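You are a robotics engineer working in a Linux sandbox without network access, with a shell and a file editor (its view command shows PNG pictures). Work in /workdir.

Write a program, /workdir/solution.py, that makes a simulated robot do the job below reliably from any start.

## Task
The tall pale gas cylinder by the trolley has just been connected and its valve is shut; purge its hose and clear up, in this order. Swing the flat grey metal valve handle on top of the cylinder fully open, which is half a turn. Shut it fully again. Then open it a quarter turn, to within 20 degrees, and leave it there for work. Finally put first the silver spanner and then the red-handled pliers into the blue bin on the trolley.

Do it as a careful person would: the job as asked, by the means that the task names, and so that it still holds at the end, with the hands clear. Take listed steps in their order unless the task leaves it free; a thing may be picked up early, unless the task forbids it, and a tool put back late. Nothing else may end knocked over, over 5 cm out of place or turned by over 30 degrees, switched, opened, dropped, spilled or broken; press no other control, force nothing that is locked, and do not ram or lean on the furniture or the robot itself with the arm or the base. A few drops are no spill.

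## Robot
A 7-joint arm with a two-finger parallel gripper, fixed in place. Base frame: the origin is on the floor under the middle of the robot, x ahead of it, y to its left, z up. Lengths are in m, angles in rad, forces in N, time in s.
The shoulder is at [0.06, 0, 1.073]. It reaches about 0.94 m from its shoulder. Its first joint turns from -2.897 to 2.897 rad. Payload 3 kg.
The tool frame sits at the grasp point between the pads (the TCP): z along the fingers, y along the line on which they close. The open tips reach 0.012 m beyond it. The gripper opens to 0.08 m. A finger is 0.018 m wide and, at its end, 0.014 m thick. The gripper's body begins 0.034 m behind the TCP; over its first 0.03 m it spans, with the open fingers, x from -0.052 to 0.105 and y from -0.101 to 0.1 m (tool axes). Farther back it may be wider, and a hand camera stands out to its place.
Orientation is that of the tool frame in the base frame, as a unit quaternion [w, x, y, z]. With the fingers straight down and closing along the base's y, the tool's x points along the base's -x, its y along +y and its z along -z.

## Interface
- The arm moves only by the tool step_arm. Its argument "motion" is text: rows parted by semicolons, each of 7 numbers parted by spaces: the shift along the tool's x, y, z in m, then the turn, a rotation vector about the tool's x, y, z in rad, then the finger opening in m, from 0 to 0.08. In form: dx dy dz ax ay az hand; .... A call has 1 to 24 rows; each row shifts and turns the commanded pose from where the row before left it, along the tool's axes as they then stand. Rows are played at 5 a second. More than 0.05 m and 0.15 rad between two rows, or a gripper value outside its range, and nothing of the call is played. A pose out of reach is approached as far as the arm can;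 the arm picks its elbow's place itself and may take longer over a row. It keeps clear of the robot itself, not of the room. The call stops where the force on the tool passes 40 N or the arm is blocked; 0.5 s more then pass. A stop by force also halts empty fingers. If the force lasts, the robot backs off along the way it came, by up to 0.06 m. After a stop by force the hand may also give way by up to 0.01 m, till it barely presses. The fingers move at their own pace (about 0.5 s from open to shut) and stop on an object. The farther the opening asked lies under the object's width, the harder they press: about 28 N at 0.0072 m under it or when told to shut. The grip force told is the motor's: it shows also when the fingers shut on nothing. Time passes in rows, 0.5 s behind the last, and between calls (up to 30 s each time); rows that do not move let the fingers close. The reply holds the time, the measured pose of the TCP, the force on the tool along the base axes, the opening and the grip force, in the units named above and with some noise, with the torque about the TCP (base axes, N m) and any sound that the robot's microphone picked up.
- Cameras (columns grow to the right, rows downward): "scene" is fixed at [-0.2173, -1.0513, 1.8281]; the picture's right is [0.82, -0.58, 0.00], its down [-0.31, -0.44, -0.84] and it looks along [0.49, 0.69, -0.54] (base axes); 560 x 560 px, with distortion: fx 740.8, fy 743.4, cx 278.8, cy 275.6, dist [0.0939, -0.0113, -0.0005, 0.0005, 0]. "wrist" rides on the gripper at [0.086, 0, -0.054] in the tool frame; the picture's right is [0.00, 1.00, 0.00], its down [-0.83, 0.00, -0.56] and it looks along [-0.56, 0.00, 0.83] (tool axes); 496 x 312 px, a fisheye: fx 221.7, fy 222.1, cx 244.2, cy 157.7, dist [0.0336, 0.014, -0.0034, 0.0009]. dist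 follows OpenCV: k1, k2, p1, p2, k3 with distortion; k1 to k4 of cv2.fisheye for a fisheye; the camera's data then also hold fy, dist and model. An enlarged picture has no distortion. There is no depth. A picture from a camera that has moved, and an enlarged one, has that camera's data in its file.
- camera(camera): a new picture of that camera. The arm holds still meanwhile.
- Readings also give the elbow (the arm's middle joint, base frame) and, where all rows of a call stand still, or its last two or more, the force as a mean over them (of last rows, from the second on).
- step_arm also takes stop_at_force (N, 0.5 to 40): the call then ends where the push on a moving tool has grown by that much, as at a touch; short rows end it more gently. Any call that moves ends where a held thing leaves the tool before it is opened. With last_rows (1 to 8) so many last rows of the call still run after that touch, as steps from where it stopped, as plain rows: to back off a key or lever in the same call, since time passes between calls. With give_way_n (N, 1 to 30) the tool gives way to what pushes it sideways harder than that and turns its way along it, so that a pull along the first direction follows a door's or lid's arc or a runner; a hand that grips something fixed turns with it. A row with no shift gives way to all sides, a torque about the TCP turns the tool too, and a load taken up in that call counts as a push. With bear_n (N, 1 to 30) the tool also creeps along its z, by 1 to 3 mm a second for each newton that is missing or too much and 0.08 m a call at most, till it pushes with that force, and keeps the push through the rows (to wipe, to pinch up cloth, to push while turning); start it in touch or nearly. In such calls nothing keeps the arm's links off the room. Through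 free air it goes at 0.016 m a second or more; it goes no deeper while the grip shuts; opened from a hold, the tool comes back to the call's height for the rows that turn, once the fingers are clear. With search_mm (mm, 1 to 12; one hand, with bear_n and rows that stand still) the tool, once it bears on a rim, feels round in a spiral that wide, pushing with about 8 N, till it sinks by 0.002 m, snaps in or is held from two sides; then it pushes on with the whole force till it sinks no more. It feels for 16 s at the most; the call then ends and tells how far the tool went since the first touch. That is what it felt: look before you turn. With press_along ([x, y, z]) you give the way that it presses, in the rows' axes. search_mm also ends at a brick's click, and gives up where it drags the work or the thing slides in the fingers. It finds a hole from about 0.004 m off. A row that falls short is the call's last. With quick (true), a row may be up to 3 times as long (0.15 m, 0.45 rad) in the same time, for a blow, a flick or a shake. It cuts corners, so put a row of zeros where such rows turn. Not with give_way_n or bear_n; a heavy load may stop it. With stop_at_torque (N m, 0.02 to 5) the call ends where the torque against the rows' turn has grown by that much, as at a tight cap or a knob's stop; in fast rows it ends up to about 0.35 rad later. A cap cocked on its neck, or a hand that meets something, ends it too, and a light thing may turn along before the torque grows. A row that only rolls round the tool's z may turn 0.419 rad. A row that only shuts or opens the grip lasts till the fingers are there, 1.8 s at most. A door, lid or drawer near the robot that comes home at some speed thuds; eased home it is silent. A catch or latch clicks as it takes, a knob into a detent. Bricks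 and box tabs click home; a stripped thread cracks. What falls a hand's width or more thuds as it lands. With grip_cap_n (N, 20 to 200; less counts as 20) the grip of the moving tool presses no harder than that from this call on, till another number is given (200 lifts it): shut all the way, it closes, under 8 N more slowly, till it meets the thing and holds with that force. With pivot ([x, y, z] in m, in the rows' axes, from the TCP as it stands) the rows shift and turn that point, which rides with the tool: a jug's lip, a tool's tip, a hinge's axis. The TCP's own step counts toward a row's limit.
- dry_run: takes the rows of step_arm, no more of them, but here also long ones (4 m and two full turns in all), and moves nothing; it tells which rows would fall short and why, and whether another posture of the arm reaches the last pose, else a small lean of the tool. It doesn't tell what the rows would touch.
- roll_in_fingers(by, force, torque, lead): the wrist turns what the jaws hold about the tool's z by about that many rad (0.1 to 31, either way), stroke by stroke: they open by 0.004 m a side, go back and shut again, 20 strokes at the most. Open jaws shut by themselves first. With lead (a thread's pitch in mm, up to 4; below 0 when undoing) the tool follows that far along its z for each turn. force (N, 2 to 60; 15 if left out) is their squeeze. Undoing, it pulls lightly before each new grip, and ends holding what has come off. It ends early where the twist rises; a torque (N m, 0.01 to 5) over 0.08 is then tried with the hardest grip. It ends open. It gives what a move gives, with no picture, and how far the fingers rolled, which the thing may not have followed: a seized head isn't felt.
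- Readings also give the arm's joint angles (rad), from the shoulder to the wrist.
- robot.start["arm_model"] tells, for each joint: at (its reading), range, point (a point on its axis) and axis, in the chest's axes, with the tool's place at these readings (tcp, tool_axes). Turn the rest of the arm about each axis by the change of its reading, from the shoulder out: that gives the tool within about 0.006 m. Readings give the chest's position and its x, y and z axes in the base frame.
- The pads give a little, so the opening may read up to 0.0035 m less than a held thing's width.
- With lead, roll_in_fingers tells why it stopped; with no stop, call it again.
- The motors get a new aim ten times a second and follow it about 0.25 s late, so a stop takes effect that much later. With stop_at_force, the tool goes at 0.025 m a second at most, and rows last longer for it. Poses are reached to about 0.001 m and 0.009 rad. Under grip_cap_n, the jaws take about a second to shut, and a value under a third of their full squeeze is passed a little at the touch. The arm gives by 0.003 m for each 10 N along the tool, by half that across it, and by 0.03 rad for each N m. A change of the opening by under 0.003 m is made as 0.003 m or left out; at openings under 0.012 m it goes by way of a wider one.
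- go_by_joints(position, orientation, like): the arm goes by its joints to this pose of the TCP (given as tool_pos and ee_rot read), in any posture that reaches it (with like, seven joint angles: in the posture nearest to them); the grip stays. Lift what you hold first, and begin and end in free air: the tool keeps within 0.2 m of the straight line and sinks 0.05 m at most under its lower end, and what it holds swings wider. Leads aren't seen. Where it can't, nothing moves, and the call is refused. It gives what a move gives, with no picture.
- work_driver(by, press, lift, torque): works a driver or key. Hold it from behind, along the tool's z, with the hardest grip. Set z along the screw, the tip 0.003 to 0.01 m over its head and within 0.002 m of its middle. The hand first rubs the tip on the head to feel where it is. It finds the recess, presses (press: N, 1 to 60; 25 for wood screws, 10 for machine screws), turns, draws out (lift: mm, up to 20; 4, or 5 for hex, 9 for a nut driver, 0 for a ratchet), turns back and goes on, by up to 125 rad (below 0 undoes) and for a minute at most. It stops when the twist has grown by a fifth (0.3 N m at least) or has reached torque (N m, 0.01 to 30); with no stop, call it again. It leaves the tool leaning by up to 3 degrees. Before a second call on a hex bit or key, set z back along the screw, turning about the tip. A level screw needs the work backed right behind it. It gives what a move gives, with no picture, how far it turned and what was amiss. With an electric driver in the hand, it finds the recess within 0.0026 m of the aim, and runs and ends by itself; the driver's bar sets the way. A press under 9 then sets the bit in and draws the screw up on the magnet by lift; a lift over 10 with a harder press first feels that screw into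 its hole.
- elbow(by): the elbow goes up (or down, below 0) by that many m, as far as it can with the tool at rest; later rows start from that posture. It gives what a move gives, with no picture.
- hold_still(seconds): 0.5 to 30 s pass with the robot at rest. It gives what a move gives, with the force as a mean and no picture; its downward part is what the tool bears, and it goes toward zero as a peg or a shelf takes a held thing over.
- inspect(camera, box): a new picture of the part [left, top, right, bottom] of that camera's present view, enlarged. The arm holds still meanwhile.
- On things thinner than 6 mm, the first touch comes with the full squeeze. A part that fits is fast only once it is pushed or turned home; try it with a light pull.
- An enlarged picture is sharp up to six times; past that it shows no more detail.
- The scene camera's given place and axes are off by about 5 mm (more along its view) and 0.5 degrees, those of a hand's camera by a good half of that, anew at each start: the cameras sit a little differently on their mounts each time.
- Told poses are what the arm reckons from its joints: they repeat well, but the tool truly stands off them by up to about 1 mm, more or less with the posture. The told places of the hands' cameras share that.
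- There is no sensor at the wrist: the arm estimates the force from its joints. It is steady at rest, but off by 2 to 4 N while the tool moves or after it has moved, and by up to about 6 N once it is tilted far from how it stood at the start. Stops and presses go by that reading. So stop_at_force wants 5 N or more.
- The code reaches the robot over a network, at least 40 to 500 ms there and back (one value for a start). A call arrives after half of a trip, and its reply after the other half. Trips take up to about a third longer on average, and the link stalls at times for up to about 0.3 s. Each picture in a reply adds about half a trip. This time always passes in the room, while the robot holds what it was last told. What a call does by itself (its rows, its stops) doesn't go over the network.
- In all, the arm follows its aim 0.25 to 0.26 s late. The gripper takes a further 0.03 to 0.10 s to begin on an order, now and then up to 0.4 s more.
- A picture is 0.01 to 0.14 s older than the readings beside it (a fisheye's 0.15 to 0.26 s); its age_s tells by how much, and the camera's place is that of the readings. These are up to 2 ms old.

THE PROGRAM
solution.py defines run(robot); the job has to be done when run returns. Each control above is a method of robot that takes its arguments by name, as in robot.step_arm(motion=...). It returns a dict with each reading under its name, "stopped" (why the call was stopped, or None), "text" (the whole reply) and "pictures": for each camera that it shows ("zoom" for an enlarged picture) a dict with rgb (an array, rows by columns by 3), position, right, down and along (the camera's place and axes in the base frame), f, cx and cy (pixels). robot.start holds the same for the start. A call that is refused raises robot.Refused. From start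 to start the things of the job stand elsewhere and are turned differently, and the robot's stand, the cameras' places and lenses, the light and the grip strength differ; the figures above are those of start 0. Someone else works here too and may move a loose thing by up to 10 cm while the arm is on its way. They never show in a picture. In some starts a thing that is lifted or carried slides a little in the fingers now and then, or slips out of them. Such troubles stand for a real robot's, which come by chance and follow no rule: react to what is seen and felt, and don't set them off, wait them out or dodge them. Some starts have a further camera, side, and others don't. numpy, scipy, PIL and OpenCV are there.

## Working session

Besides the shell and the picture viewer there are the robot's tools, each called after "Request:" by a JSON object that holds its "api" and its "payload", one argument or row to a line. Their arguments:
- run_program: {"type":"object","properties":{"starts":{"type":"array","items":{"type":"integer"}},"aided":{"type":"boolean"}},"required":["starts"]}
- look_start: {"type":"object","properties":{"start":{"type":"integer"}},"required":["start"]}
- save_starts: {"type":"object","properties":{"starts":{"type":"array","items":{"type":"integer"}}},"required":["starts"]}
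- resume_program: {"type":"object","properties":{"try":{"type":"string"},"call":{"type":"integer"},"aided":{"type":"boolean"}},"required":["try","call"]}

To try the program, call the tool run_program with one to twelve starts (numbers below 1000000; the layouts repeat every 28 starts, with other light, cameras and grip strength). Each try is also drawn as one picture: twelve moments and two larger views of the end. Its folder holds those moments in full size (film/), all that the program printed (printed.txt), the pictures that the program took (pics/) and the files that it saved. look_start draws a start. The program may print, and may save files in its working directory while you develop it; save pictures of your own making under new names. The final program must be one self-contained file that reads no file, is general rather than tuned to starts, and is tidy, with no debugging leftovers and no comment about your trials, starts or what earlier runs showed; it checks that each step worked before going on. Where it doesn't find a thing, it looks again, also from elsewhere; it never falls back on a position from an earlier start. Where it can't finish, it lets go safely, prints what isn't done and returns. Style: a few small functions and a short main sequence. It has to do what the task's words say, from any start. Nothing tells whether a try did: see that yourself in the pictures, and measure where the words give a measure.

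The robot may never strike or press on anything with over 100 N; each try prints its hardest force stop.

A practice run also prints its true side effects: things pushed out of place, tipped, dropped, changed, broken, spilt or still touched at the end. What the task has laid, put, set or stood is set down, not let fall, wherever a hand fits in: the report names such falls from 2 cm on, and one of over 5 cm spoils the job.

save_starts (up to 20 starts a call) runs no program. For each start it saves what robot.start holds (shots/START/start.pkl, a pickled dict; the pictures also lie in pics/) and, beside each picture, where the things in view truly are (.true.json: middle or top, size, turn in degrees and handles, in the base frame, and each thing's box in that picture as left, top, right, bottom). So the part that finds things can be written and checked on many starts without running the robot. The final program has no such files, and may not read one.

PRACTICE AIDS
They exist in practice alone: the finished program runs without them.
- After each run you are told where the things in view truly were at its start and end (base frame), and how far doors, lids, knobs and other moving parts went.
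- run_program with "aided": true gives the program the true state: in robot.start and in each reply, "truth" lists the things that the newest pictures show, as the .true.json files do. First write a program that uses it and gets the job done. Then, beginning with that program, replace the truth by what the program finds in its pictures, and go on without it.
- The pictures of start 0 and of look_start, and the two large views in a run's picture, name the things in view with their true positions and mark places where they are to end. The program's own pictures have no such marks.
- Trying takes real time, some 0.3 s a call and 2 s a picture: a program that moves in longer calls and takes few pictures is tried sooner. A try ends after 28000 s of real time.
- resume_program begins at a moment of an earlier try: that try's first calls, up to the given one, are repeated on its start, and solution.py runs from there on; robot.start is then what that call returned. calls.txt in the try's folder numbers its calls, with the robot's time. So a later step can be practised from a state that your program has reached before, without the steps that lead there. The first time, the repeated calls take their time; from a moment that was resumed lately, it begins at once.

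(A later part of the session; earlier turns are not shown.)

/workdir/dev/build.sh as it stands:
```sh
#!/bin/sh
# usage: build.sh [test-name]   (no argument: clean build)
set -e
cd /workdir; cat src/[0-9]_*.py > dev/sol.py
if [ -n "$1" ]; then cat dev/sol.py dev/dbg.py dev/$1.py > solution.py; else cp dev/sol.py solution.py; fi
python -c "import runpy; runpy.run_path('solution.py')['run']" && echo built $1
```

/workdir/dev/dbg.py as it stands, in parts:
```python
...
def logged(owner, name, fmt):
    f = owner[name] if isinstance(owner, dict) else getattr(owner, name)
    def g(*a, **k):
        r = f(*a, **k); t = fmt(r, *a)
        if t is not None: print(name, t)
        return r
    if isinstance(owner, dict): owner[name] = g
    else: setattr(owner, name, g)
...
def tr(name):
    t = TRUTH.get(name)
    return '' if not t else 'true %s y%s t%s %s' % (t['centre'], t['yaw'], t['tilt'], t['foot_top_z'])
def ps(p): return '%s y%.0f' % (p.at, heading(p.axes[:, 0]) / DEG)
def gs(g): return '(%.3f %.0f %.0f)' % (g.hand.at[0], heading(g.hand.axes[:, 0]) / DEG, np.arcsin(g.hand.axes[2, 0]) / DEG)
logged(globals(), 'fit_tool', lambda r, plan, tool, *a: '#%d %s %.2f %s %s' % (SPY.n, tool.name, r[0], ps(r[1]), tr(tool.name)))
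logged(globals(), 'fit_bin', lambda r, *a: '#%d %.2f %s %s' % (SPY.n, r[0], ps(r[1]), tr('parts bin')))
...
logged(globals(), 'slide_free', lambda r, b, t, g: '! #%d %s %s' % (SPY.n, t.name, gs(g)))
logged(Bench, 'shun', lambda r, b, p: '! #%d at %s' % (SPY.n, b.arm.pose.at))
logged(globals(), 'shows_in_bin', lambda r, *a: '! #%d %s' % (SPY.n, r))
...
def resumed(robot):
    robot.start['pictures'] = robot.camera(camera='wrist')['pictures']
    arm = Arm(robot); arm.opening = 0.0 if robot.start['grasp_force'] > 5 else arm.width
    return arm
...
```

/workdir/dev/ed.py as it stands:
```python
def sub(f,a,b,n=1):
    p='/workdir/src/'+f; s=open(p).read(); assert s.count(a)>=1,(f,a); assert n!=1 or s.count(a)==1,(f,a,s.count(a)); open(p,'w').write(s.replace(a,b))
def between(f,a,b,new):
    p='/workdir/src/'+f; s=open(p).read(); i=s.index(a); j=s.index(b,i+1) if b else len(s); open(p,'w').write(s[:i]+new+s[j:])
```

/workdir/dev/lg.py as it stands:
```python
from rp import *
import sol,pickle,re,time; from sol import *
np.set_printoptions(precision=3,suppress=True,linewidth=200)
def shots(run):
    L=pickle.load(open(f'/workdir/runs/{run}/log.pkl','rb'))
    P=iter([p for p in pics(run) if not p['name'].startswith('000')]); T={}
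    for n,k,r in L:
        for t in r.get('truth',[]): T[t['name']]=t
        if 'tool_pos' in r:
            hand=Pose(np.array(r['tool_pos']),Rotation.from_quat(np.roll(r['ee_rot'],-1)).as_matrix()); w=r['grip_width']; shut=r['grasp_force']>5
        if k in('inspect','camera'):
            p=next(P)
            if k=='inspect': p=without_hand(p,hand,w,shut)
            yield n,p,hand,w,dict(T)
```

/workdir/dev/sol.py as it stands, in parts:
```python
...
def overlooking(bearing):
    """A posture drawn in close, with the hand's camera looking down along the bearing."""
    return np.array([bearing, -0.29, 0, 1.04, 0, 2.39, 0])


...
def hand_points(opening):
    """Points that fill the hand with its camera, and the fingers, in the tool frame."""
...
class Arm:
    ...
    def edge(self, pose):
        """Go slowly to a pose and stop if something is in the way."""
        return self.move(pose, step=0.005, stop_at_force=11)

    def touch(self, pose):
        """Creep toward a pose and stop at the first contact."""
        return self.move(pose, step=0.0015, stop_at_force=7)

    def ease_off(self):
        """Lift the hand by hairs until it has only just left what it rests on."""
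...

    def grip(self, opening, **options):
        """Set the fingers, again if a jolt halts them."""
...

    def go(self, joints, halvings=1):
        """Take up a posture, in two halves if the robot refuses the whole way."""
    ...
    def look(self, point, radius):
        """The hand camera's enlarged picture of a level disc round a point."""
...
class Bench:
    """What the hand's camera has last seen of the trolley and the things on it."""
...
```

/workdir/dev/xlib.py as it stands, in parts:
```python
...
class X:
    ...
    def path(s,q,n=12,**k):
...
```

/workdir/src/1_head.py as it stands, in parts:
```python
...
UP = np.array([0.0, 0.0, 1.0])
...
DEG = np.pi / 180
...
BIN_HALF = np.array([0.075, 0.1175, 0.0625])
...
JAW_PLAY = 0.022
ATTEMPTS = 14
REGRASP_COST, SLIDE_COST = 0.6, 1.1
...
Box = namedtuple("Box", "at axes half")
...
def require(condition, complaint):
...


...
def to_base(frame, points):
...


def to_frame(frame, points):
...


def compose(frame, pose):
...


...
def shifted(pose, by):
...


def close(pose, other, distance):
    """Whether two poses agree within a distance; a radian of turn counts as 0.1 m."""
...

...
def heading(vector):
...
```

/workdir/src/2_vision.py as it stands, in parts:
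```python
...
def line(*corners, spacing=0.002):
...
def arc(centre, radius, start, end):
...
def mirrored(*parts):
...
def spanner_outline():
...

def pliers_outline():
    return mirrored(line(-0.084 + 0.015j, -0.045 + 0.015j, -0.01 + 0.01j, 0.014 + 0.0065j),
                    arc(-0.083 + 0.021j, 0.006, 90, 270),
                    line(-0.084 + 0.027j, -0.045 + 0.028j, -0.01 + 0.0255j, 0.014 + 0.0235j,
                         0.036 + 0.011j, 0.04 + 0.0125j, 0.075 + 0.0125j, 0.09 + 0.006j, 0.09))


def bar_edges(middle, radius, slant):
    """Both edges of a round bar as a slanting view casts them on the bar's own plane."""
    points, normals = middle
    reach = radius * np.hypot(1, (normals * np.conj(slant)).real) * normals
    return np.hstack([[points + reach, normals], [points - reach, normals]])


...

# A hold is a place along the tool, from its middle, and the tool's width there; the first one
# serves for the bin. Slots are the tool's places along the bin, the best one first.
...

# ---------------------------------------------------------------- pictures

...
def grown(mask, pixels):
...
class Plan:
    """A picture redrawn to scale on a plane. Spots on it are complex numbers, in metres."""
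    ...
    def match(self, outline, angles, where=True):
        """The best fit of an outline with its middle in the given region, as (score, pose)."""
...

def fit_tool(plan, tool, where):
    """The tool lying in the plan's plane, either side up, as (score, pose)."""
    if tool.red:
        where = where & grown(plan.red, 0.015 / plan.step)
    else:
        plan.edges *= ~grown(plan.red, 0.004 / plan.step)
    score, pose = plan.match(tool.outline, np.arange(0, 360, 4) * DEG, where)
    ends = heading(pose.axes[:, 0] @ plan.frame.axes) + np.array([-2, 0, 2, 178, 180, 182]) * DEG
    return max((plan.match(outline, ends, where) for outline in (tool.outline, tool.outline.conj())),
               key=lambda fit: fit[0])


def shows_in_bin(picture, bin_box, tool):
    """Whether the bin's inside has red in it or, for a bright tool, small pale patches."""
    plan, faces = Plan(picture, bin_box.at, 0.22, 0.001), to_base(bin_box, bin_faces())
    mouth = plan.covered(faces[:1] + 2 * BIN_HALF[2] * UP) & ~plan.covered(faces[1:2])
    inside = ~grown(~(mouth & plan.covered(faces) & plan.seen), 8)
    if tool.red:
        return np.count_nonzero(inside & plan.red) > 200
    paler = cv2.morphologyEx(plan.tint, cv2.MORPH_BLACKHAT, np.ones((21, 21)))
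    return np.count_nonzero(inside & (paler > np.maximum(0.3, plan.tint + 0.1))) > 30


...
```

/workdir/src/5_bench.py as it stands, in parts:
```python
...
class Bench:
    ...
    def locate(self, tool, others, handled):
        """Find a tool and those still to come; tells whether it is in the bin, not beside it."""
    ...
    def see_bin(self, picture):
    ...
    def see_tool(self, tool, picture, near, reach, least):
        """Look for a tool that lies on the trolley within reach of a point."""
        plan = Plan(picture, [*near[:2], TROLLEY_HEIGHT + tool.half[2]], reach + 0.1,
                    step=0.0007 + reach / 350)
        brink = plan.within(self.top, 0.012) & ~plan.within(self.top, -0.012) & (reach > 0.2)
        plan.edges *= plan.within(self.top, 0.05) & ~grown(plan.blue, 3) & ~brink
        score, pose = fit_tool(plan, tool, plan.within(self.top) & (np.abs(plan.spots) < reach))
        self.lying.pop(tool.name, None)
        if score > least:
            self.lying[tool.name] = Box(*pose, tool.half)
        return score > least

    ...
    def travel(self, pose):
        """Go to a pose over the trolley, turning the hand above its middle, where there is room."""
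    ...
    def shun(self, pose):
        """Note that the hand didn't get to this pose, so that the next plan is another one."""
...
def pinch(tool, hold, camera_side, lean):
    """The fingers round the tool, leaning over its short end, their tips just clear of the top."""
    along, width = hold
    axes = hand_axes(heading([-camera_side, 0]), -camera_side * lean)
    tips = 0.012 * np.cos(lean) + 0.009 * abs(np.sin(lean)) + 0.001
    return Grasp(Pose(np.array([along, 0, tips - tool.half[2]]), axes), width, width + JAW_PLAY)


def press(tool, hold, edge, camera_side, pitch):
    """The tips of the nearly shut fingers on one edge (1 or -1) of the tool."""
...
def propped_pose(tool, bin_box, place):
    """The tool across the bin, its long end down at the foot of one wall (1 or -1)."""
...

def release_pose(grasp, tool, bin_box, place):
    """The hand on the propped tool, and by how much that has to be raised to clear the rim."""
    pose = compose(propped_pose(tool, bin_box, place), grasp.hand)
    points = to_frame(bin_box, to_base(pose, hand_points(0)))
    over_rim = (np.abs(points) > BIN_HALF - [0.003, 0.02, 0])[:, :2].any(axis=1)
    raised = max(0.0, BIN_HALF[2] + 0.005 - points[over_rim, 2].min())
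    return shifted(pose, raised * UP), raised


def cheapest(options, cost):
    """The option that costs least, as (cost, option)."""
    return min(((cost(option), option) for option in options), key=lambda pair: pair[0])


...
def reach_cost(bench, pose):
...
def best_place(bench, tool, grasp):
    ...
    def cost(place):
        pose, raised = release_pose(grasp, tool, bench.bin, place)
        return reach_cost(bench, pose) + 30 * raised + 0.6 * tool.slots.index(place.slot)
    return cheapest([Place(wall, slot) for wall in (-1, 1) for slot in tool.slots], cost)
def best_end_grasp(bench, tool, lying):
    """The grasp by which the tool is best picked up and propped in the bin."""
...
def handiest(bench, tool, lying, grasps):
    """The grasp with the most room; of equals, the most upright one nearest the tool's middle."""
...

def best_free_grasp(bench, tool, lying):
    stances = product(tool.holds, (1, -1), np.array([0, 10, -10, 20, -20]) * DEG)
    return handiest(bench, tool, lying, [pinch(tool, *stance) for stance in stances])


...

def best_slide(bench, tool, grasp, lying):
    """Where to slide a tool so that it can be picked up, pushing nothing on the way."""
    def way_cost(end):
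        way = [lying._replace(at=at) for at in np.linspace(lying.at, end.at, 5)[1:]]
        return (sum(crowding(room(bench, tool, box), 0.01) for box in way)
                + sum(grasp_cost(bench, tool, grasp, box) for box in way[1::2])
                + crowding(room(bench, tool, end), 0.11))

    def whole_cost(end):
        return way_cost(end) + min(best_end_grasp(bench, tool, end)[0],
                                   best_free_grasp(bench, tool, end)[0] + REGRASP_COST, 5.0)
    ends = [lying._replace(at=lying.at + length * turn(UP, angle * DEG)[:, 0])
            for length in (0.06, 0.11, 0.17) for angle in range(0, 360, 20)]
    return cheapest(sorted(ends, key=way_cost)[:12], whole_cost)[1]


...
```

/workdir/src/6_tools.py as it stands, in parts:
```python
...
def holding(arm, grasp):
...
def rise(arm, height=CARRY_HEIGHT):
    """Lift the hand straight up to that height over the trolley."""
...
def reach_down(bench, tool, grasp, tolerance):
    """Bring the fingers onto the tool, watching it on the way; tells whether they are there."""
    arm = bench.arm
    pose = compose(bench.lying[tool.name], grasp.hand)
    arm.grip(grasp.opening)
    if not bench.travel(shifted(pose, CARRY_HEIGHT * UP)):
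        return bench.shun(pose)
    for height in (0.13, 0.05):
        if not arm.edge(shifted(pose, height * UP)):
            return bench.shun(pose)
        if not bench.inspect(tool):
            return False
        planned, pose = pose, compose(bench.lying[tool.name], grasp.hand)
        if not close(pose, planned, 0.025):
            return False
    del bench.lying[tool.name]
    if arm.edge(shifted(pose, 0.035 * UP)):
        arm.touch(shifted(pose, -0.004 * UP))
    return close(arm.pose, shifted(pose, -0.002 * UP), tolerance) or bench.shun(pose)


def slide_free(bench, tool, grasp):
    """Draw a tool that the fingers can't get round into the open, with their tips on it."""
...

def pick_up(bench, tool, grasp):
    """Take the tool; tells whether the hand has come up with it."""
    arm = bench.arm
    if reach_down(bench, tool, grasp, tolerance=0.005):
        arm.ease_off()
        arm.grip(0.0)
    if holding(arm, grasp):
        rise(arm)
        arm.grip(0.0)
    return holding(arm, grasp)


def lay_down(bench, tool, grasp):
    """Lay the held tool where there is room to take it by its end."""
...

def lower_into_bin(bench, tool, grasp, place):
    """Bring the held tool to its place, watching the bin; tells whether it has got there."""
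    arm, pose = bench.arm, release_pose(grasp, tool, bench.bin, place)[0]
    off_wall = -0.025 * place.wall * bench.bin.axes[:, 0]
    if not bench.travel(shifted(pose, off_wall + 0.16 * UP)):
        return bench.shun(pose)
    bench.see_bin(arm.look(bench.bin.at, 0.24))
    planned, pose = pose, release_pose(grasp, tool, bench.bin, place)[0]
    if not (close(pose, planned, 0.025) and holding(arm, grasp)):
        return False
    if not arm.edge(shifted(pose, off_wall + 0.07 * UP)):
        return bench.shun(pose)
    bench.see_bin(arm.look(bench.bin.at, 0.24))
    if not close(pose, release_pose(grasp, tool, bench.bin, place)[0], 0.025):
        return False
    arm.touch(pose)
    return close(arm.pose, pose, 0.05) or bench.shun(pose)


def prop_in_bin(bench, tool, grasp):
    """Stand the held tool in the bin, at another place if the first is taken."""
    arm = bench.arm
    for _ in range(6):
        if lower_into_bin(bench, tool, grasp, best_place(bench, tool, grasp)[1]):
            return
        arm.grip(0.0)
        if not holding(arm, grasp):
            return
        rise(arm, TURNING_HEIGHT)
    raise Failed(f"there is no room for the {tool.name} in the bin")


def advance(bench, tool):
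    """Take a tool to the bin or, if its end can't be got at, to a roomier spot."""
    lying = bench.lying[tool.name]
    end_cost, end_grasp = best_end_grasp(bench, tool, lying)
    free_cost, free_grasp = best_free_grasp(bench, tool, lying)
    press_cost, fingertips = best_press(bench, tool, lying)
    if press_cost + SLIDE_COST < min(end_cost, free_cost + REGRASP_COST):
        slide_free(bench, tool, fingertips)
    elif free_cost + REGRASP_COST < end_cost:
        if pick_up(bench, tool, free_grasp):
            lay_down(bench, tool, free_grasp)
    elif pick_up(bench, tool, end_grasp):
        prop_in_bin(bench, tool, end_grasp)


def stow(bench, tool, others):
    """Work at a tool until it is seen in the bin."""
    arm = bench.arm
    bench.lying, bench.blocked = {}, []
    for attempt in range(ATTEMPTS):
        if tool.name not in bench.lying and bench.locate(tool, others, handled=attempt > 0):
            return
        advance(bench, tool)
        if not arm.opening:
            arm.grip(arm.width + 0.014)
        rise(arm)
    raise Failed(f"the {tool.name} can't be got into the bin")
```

View /workdir/dev/m.png

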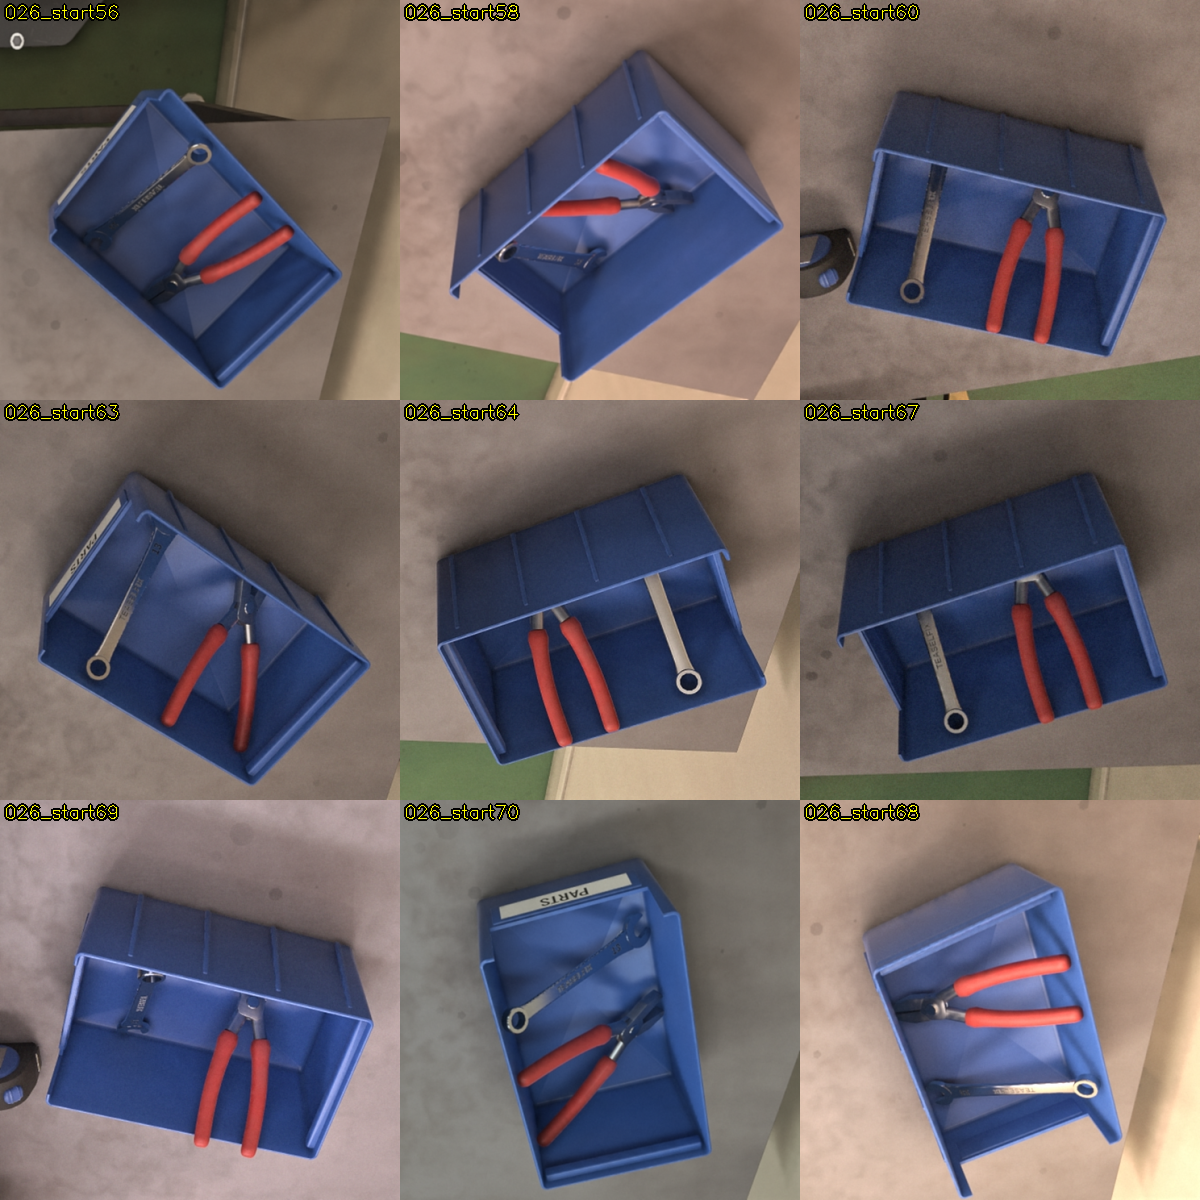

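```bash
cd /workdir && cat > /tmp/e3.py <<'E'
import sys; sys.path.insert(0,'/workdir/dev')
from ed import *
between('2_vision.py','def pliers_outline','def bar_edges','''def pliers_outline(gape):
    pivot, swing = np.array([[0.051], [0]]), np.exp(0.5j * gape)
    handle = np.hstack([line(-0.084 + 0.015j, -0.045 + 0.015j, -0.01 + 0.01j, 0.014 + 0.0065j),
                        arc(-0.083 + 0.021j, 0.006, 90, 270),
                        line(-0.084 + 0.027j, -0.045 + 0.028j, -0.01 + 0.0255j, 0.014 + 0.0235j,
                             0.036 + 0.011j)])
    jaw = line(0.04 + 0.0125j, 0.075 + 0.0125j, 0.09 + 0.006j, 0.09)
    return mirrored((handle - pivot) / swing + pivot, (jaw - pivot) * swing + pivot)


''')
between('2_vision.py','# A hold is a place','# ---------------------------------------------------------------- pictures','''# Looks are a tool's outlines, each with the width that spread handles add to a side. A hold is
# a place along the tool, from its middle, and the tool's width there; the first one serves for
# the bin. Slots are the tool's places along the bin, the best one first.
Tool = namedtuple("Tool", "name red half looks holds jaws slots")
SPANNER = Tool("spanner", red=False, half=np.array([0.087, 0.015, 0.004]),
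               looks=[(spanner_outline(), 0.0), (spanner_outline().conj(), 0.0)],
               holds=[(-0.052, 0.012), (-0.026, 0.012), (0.0, 0.0125), (0.024, 0.0135)],
               jaws=(0.055, 0.016), slots=[0.068, -0.075])
PLIERS = Tool("pliers", red=True, half=np.array([0.088, 0.028, 0.008]),
              looks=[(pliers_outline(gape), 0.07 * gape) for gape in np.arange(0, 41, 4) * DEG],
              holds=[(-0.053, 0.0545), (-0.025, 0.053), (0.0, 0.049)],
              jaws=(0.078, 0.034), slots=[-0.018, 0.04])


''')
between('2_vision.py','def fit_tool','def shows_in_bin','''def fit_tool(plan, tool, where):
    """The tool lying in the plan's plane in any of its looks, as (score, box)."""
    if tool.red:
        where = where & grown(plan.red, 0.025 / plan.step)
    else:
        plan.edges *= ~grown(plan.red, 0.004 / plan.step)
    rough = plan.match(tool.looks[0][0], np.arange(0, 360, 4) * DEG, where)[1]
    ends = heading(rough.axes[:, 0]) + np.array([-2, 0, 2, 178, 180, 182]) * DEG

    def fit(outline, spread):
        half_gape = spread / 0.14
        score, pose = plan.match(outline, np.unique([ends - half_gape, ends + half_gape]), where)
        return score, Box(*pose, tool.half + [0, spread, 0])
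    return max((fit(*look) for look in tool.looks), key=lambda pair: pair[0])


''')
sub('5_bench.py','''        score, pose = fit_tool(plan, tool, plan.within''','''        score, box = fit_tool(plan, tool, plan.within''')
sub('5_bench.py','Box(*pose, tool.half)','box')
between('5_bench.py','def release_pose','def cheapest','''def release_pose(grasp, tool, bin_box, place):
    """The hand on the propped tool, and how much lower it could go before meeting the rim."""
    pose = compose(propped_pose(tool, bin_box, place), grasp.hand)
    x, y, z = to_frame(bin_box, to_base(pose, hand_points(0))).T
    over_rim = (np.abs(x) > BIN_HALF[0] - 0.003) | (y > BIN_HALF[1] - 0.02)
    return pose, z[over_rim].min() - BIN_HALF[2] - 0.004


''')
sub('5_bench.py','''        pose, raised = release_pose(grasp, tool, bench.bin, place)
        return reach_cost(bench, pose) + 30 * raised + 0.6 * tool.slots.index(place.slot)''','''        pose, spare = release_pose(grasp, tool, bench.bin, place)
        return reach_cost(bench, pose) + 30 * max(0, -spare) + 0.8 * tool.slots.index(place.slot)''')
between('5_bench.py','def best_free_grasp','def best_slide','''def is_spread(tool, lying):
    """Whether the tool's handles are too far apart for the fingers to go round them."""
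    return lying.half[1] > tool.half[1] + 0.006


def best_free_grasp(bench, tool, lying):
    holds = [tool.jaws] if is_spread(tool, lying) else tool.holds
    stances = product(holds, (1, -1), np.array([0, 10, -10, 20, -20]) * DEG)
    return handiest(bench, tool, lying, [pinch(tool, *stance) for stance in stances])


def best_press(bench, tool, lying):
    """Where to bear on a tool so as to slide it; not where it overhangs the trolley."""
    holds = [tool.jaws] + ([] if is_spread(tool, lying) else tool.holds)
    inboard = {hold: bench.inboard(to_base(lying, [hold[0], 0, 0])) for hold in holds}
    holds = [hold for hold in holds if inboard[hold] >= min(0.03, max(inboard.values()))]
    stances = product(holds, (1, -1), np.arange(4) * np.pi / 2, np.array([0, 25, -25]) * DEG)
    return handiest(bench, tool, lying, [press(tool, *stance) for stance in stances])


''')
sub('6_tools.py','''    arm = bench.arm
    pose = compose(bench.lying[tool.name], grasp.hand)
''','''    arm, planned = bench.arm, bench.lying[tool.name]
    pose = compose(planned, grasp.hand)
''')
sub('6_tools.py','''        planned, pose = pose, compose(bench.lying[tool.name], grasp.hand)
        if not close(pose, planned, 0.025):
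            return False
''','''        lying = bench.lying[tool.name]
        if not close(lying, planned, 0.025) or lying.half[1] > planned.half[1] + 0.006:
            return False
        pose = compose(lying, grasp.hand)
''')
sub('6_tools.py','''def pick_up(''','''def squeeze_shut(bench, tool, grasp):
    """Pinch a tool's jaws together, which brings its handles together too."""
    if reach_down(bench, tool, grasp, tolerance=0.005):
        bench.arm.ease_off()
        bench.arm.grip(0.0)


def pick_up(''')
between('6_tools.py','def lower_into_bin','def prop_in_bin','''def seat(arm, pose, spare, onward):
    """Lower the tool's foot onto the bin's floor; tells whether it has got there."""
    if arm.touch(shifted(pose, -min(spare, 0.01) * UP)):
        return True
    early = arm.pose.at[2] - pose.at[2] + 0.005
    if early > 0.04:
        return False
    # A tool that droops in the fingers lands early, and about as far short of the wall.
    arm.touch(shifted(arm.pose, 0.002 * UP + np.clip(1.5 * early, 0, 0.018) * onward))
    return True


def lower_into_bin(bench, tool, grasp, place):
    """Bring the held tool to its place, watching the bin; tells whether it has got there."""
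    arm, planned = bench.arm, release_pose(grasp, tool, bench.bin, place)[0]
    onward = place.wall * bench.bin.axes[:, 0]
    if not bench.travel(shifted(planned, 0.16 * UP - 0.025 * onward)):
        return bench.shun(planned)
    bench.see_bin(arm.look(bench.bin.at, 0.24))
    pose, spare = release_pose(grasp, tool, bench.bin, place)
    if not (close(pose, planned, 0.025) and holding(arm, grasp)):
        return False
    if not arm.edge(shifted(pose, 0.07 * UP - 0.025 * onward)):
        return bench.shun(pose)
    bench.see_bin(arm.look(bench.bin.at, 0.24))
    if not close(pose, release_pose(grasp, tool, bench.bin, place)[0], 0.025):
        return False
    return seat(arm, pose, spare, onward) or bench.shun(pose)


''')
between('6_tools.py','def advance',None,'''def advance(bench, tool):
    """Take a tool to the bin or, if its end can't be got at, do what makes that possible."""
    lying = bench.lying[tool.name]
    spread = is_spread(tool, lying)
    end_cost, end_grasp = (np.inf, None) if spread else best_end_grasp(bench, tool, lying)
    free_cost, free_grasp = best_free_grasp(bench, tool, lying)
    press_cost, fingertips = best_press(bench, tool, lying)
    least = min(end_cost, free_cost + REGRASP_COST, press_cost + SLIDE_COST)
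    require(least < np.inf, f"the hand can't get at the {tool.name}")
    if end_cost == least:
        if pick_up(bench, tool, end_grasp):
            prop_in_bin(bench, tool, end_grasp)
    elif press_cost + SLIDE_COST == least:
        slide_free(bench, tool, fingertips)
    elif spread:
        squeeze_shut(bench, tool, free_grasp)
    elif pick_up(bench, tool, free_grasp):
        lay_down(bench, tool, free_grasp)


def stow(bench, tool, others):
    """Work at a tool until it is seen in the bin."""
    arm, attempts = bench.arm, 0
    bench.lying, bench.blocked = {}, []
    while tool.name in bench.lying or not bench.locate(tool, others, handled=attempts > 0):
        require(attempts < ATTEMPTS, f"the {tool.name} can't be got into the bin")
        attempts += 1
        advance(bench, tool)
        if not arm.opening:
            arm.grip(arm.width + 0.014)
        rise(arm)
''')
sub('1_head.py','ATTEMPTS = 14','ATTEMPTS = 18')
sub('5_bench.py','width, width + JAW_PLAY)','width, width + JAW_PLAY)')
E
python /tmp/e3.py; dev/build.sh t4; cd dev; cat > o3.py <<'E'
from lg import *
run=sys.argv[1]; txt=open(f'/workdir/runs/{run}/log.txt').read()
want={int(m[0]):(float(m[1]),np.array(m[2].split(),float)) for m in re.findall(r'fit_tool #(\d+) pliers ([\d.]+) \[([^\]]*)\]',txt)}
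for n,p,hand,w,T in shots(run):
    if n in want and n<int(sys.argv[2]):
        t0=time.time(); pl=Plan(p,want[n][1],.13,.0008); s,b=fit_tool(pl,PLIERS,np.abs(pl.spots)<.03)
        print(n,want[n][0],'%.2f'%s,b.at,'%.0f gape %.0f'%(heading(b.axes[:,0])/DEG,(b.half[1]-.028)/.07/DEG),T['pliers']['yaw'],'%.1fs'%(time.time()-t0))
E
python o3.py 026_start10 300
```

```text
built t4
146 0.68 0.16 [0.439 0.143 0.857] 48 gape 0 49.0 2.4s
148 0.66 0.66 [0.437 0.143 0.857] 49 gape 0 49.0 2.4s
191 0.68 0.57 [0.437 0.142 0.857] 48 gape 0 49.0 2.4s
193 0.66 0.66 [0.437 0.143 0.857] 49 gape 0 49.0 2.3s
200 0.62 0.63 [0.433 0.141 0.857] 49 gape 0 49.0 2.3s
203 0.23 0.52 [0.454 0.083 0.857] 25 gape 20 38.0 2.2s
209 0.4 0.00 [ 0.322 -0.04   0.857] -26 gape 0 38.0 2.1s
211 0.37 0.65 [0.452 0.08  0.857] 24 gape 24 38.0 2.2s
218 0.37 0.58 [0.451 0.08  0.857] 24 gape 24 38.0 2.3s
221 0.35 0.53 [0.45  0.079 0.857] 24 gape 20 38.0 2.2s
235 0.48 0.00 [ 0.327 -0.063  0.857] -26 gape 0 27.0 2.2s
237 0.44 0.65 [0.46  0.063 0.857] 19 gape 12 27.0 2.3s
244 0.44 0.64 [0.455 0.062 0.857] 20 gape 12 27.0 2.3s
247 0.46 0.58 [0.452 0.061 0.857] 20 gape 12 27.0 2.3s
255 0.48 0.00 [ 0.336 -0.065  0.857] -26 gape 0 27.0 2.2s
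257 0.43 0.65 [0.459 0.062 0.857] 19 gape 12 27.0 2.3s
264 0.44 0.65 [0.456 0.062 0.857] 19 gape 12 27.0 2.3s
267 0.44 0.56 [0.457 0.063 0.857] 20 gape 12 27.0 2.2s
275 0.5 0.00 [ 0.326 -0.063  0.857] -26 gape 0 27.0 2.2s
277 0.44 0.64 [0.46  0.063 0.857] 19 gape 12 27.0 2.3s
284 0.39 0.58 [0.461 0.065 0.857] 20 gape 12 27.0 2.3s
292 0.46 0.65 [0.457 0.063 0.857] 20 gape 12 27.0 2.4s
295 0.47 0.59 [0.453 0.059 0.857] 21 gape 8 27.0 2.3s
```

```bash
cd /workdir && sed -i 's/pose.at\[2\] + 0.005$/pose.at[2] + 0.006/' src/6_tools.py && grep -n "early =" src/6_tools.py; cat > dev/t5.py <<'E'
@debug
def run(robot):
    arm = resumed(robot); rise(arm); arm.go(overlooking(.7)); bench = Bench(arm)
    try: stow(bench, PLIERS, [])
    except Failed as e: print('Not done', e)
E
python - <<'E'
p='/workdir/dev/dbg.py'; s=open(p).read()
s=s.replace("'#%d %s %.2f %s %s' % (SPY.n, tool.name, r[0], ps(r[1]), tr(tool.name))","'#%d %s %.2f %s h%.3f %s' % (SPY.n, tool.name, r[0], ps(r[1]), r[1].half[1], tr(tool.name))")
s=s.replace("logged(Bench, 'shun'","logged(globals(), 'squeeze_shut', lambda r, b, t, g: '! #%d %s w%.4f' % (SPY.n, gs(g), b.arm.width))\nlogged(Bench, 'shun'")
open(p,'w').write(s)
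E
dev/build.sh t5
```

```text
85:    early = arm.pose.at[2] - pose.at[2] + 0.006
built t5
```

Request:
{"api": "resume_program", "payload": {
  "try": "026_start10",
  "call": 202,
  "aided": true
}}

```text
start 10: the program ran to its end; ended at 542 s after 75 calls; force stops 0; side effects: none; picture: runs/027_start10/film.png
truly, at the start (base frame, m): gas cylinder valve middle [0.632, -0.491, 1.391], turned to 0.0 degrees (shut 0.0, open 180.0); spanner middle [0.491, -0.004, 0.853], turned -45.0 degrees; parts bin middle [0.385, 0.477, 0.911], turned -50.0 degrees; pliers middle [0.441, 0.139, 0.857], turned 49.0 degrees
truly, at the end (base frame, m): gas cylinder valve middle [0.632, -0.491, 1.391], turned to 89.0 degrees (shut 0.0, open 180.0); spanner middle [0.331, 0.441, 0.909], turned 130.0 degrees; parts bin middle [0.381, 0.482, 0.911], turned -51.0 degrees; pliers middle [0.371, 0.471, 0.909], turned 132.0 degrees
truly, parts that move: gas cylinder valve turns from 0 (shut) to 180 (open) degrees: 0 at the start, 0 to 180 on the way, 89 at the end
squeeze_shut ! #26 (0.078 180 0) w0.0219; shows_in_bin ! #34 False; pick_up ! #55 pliers (-0.053 180 0) True w0.0546; lower_into_bin ! #67 (-1, -0.018) True z0.964 w0.0546; shows_in_bin ! #75 True
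```

```bash
cd /workdir && dev/build.sh t4
```

```text
built t4
```

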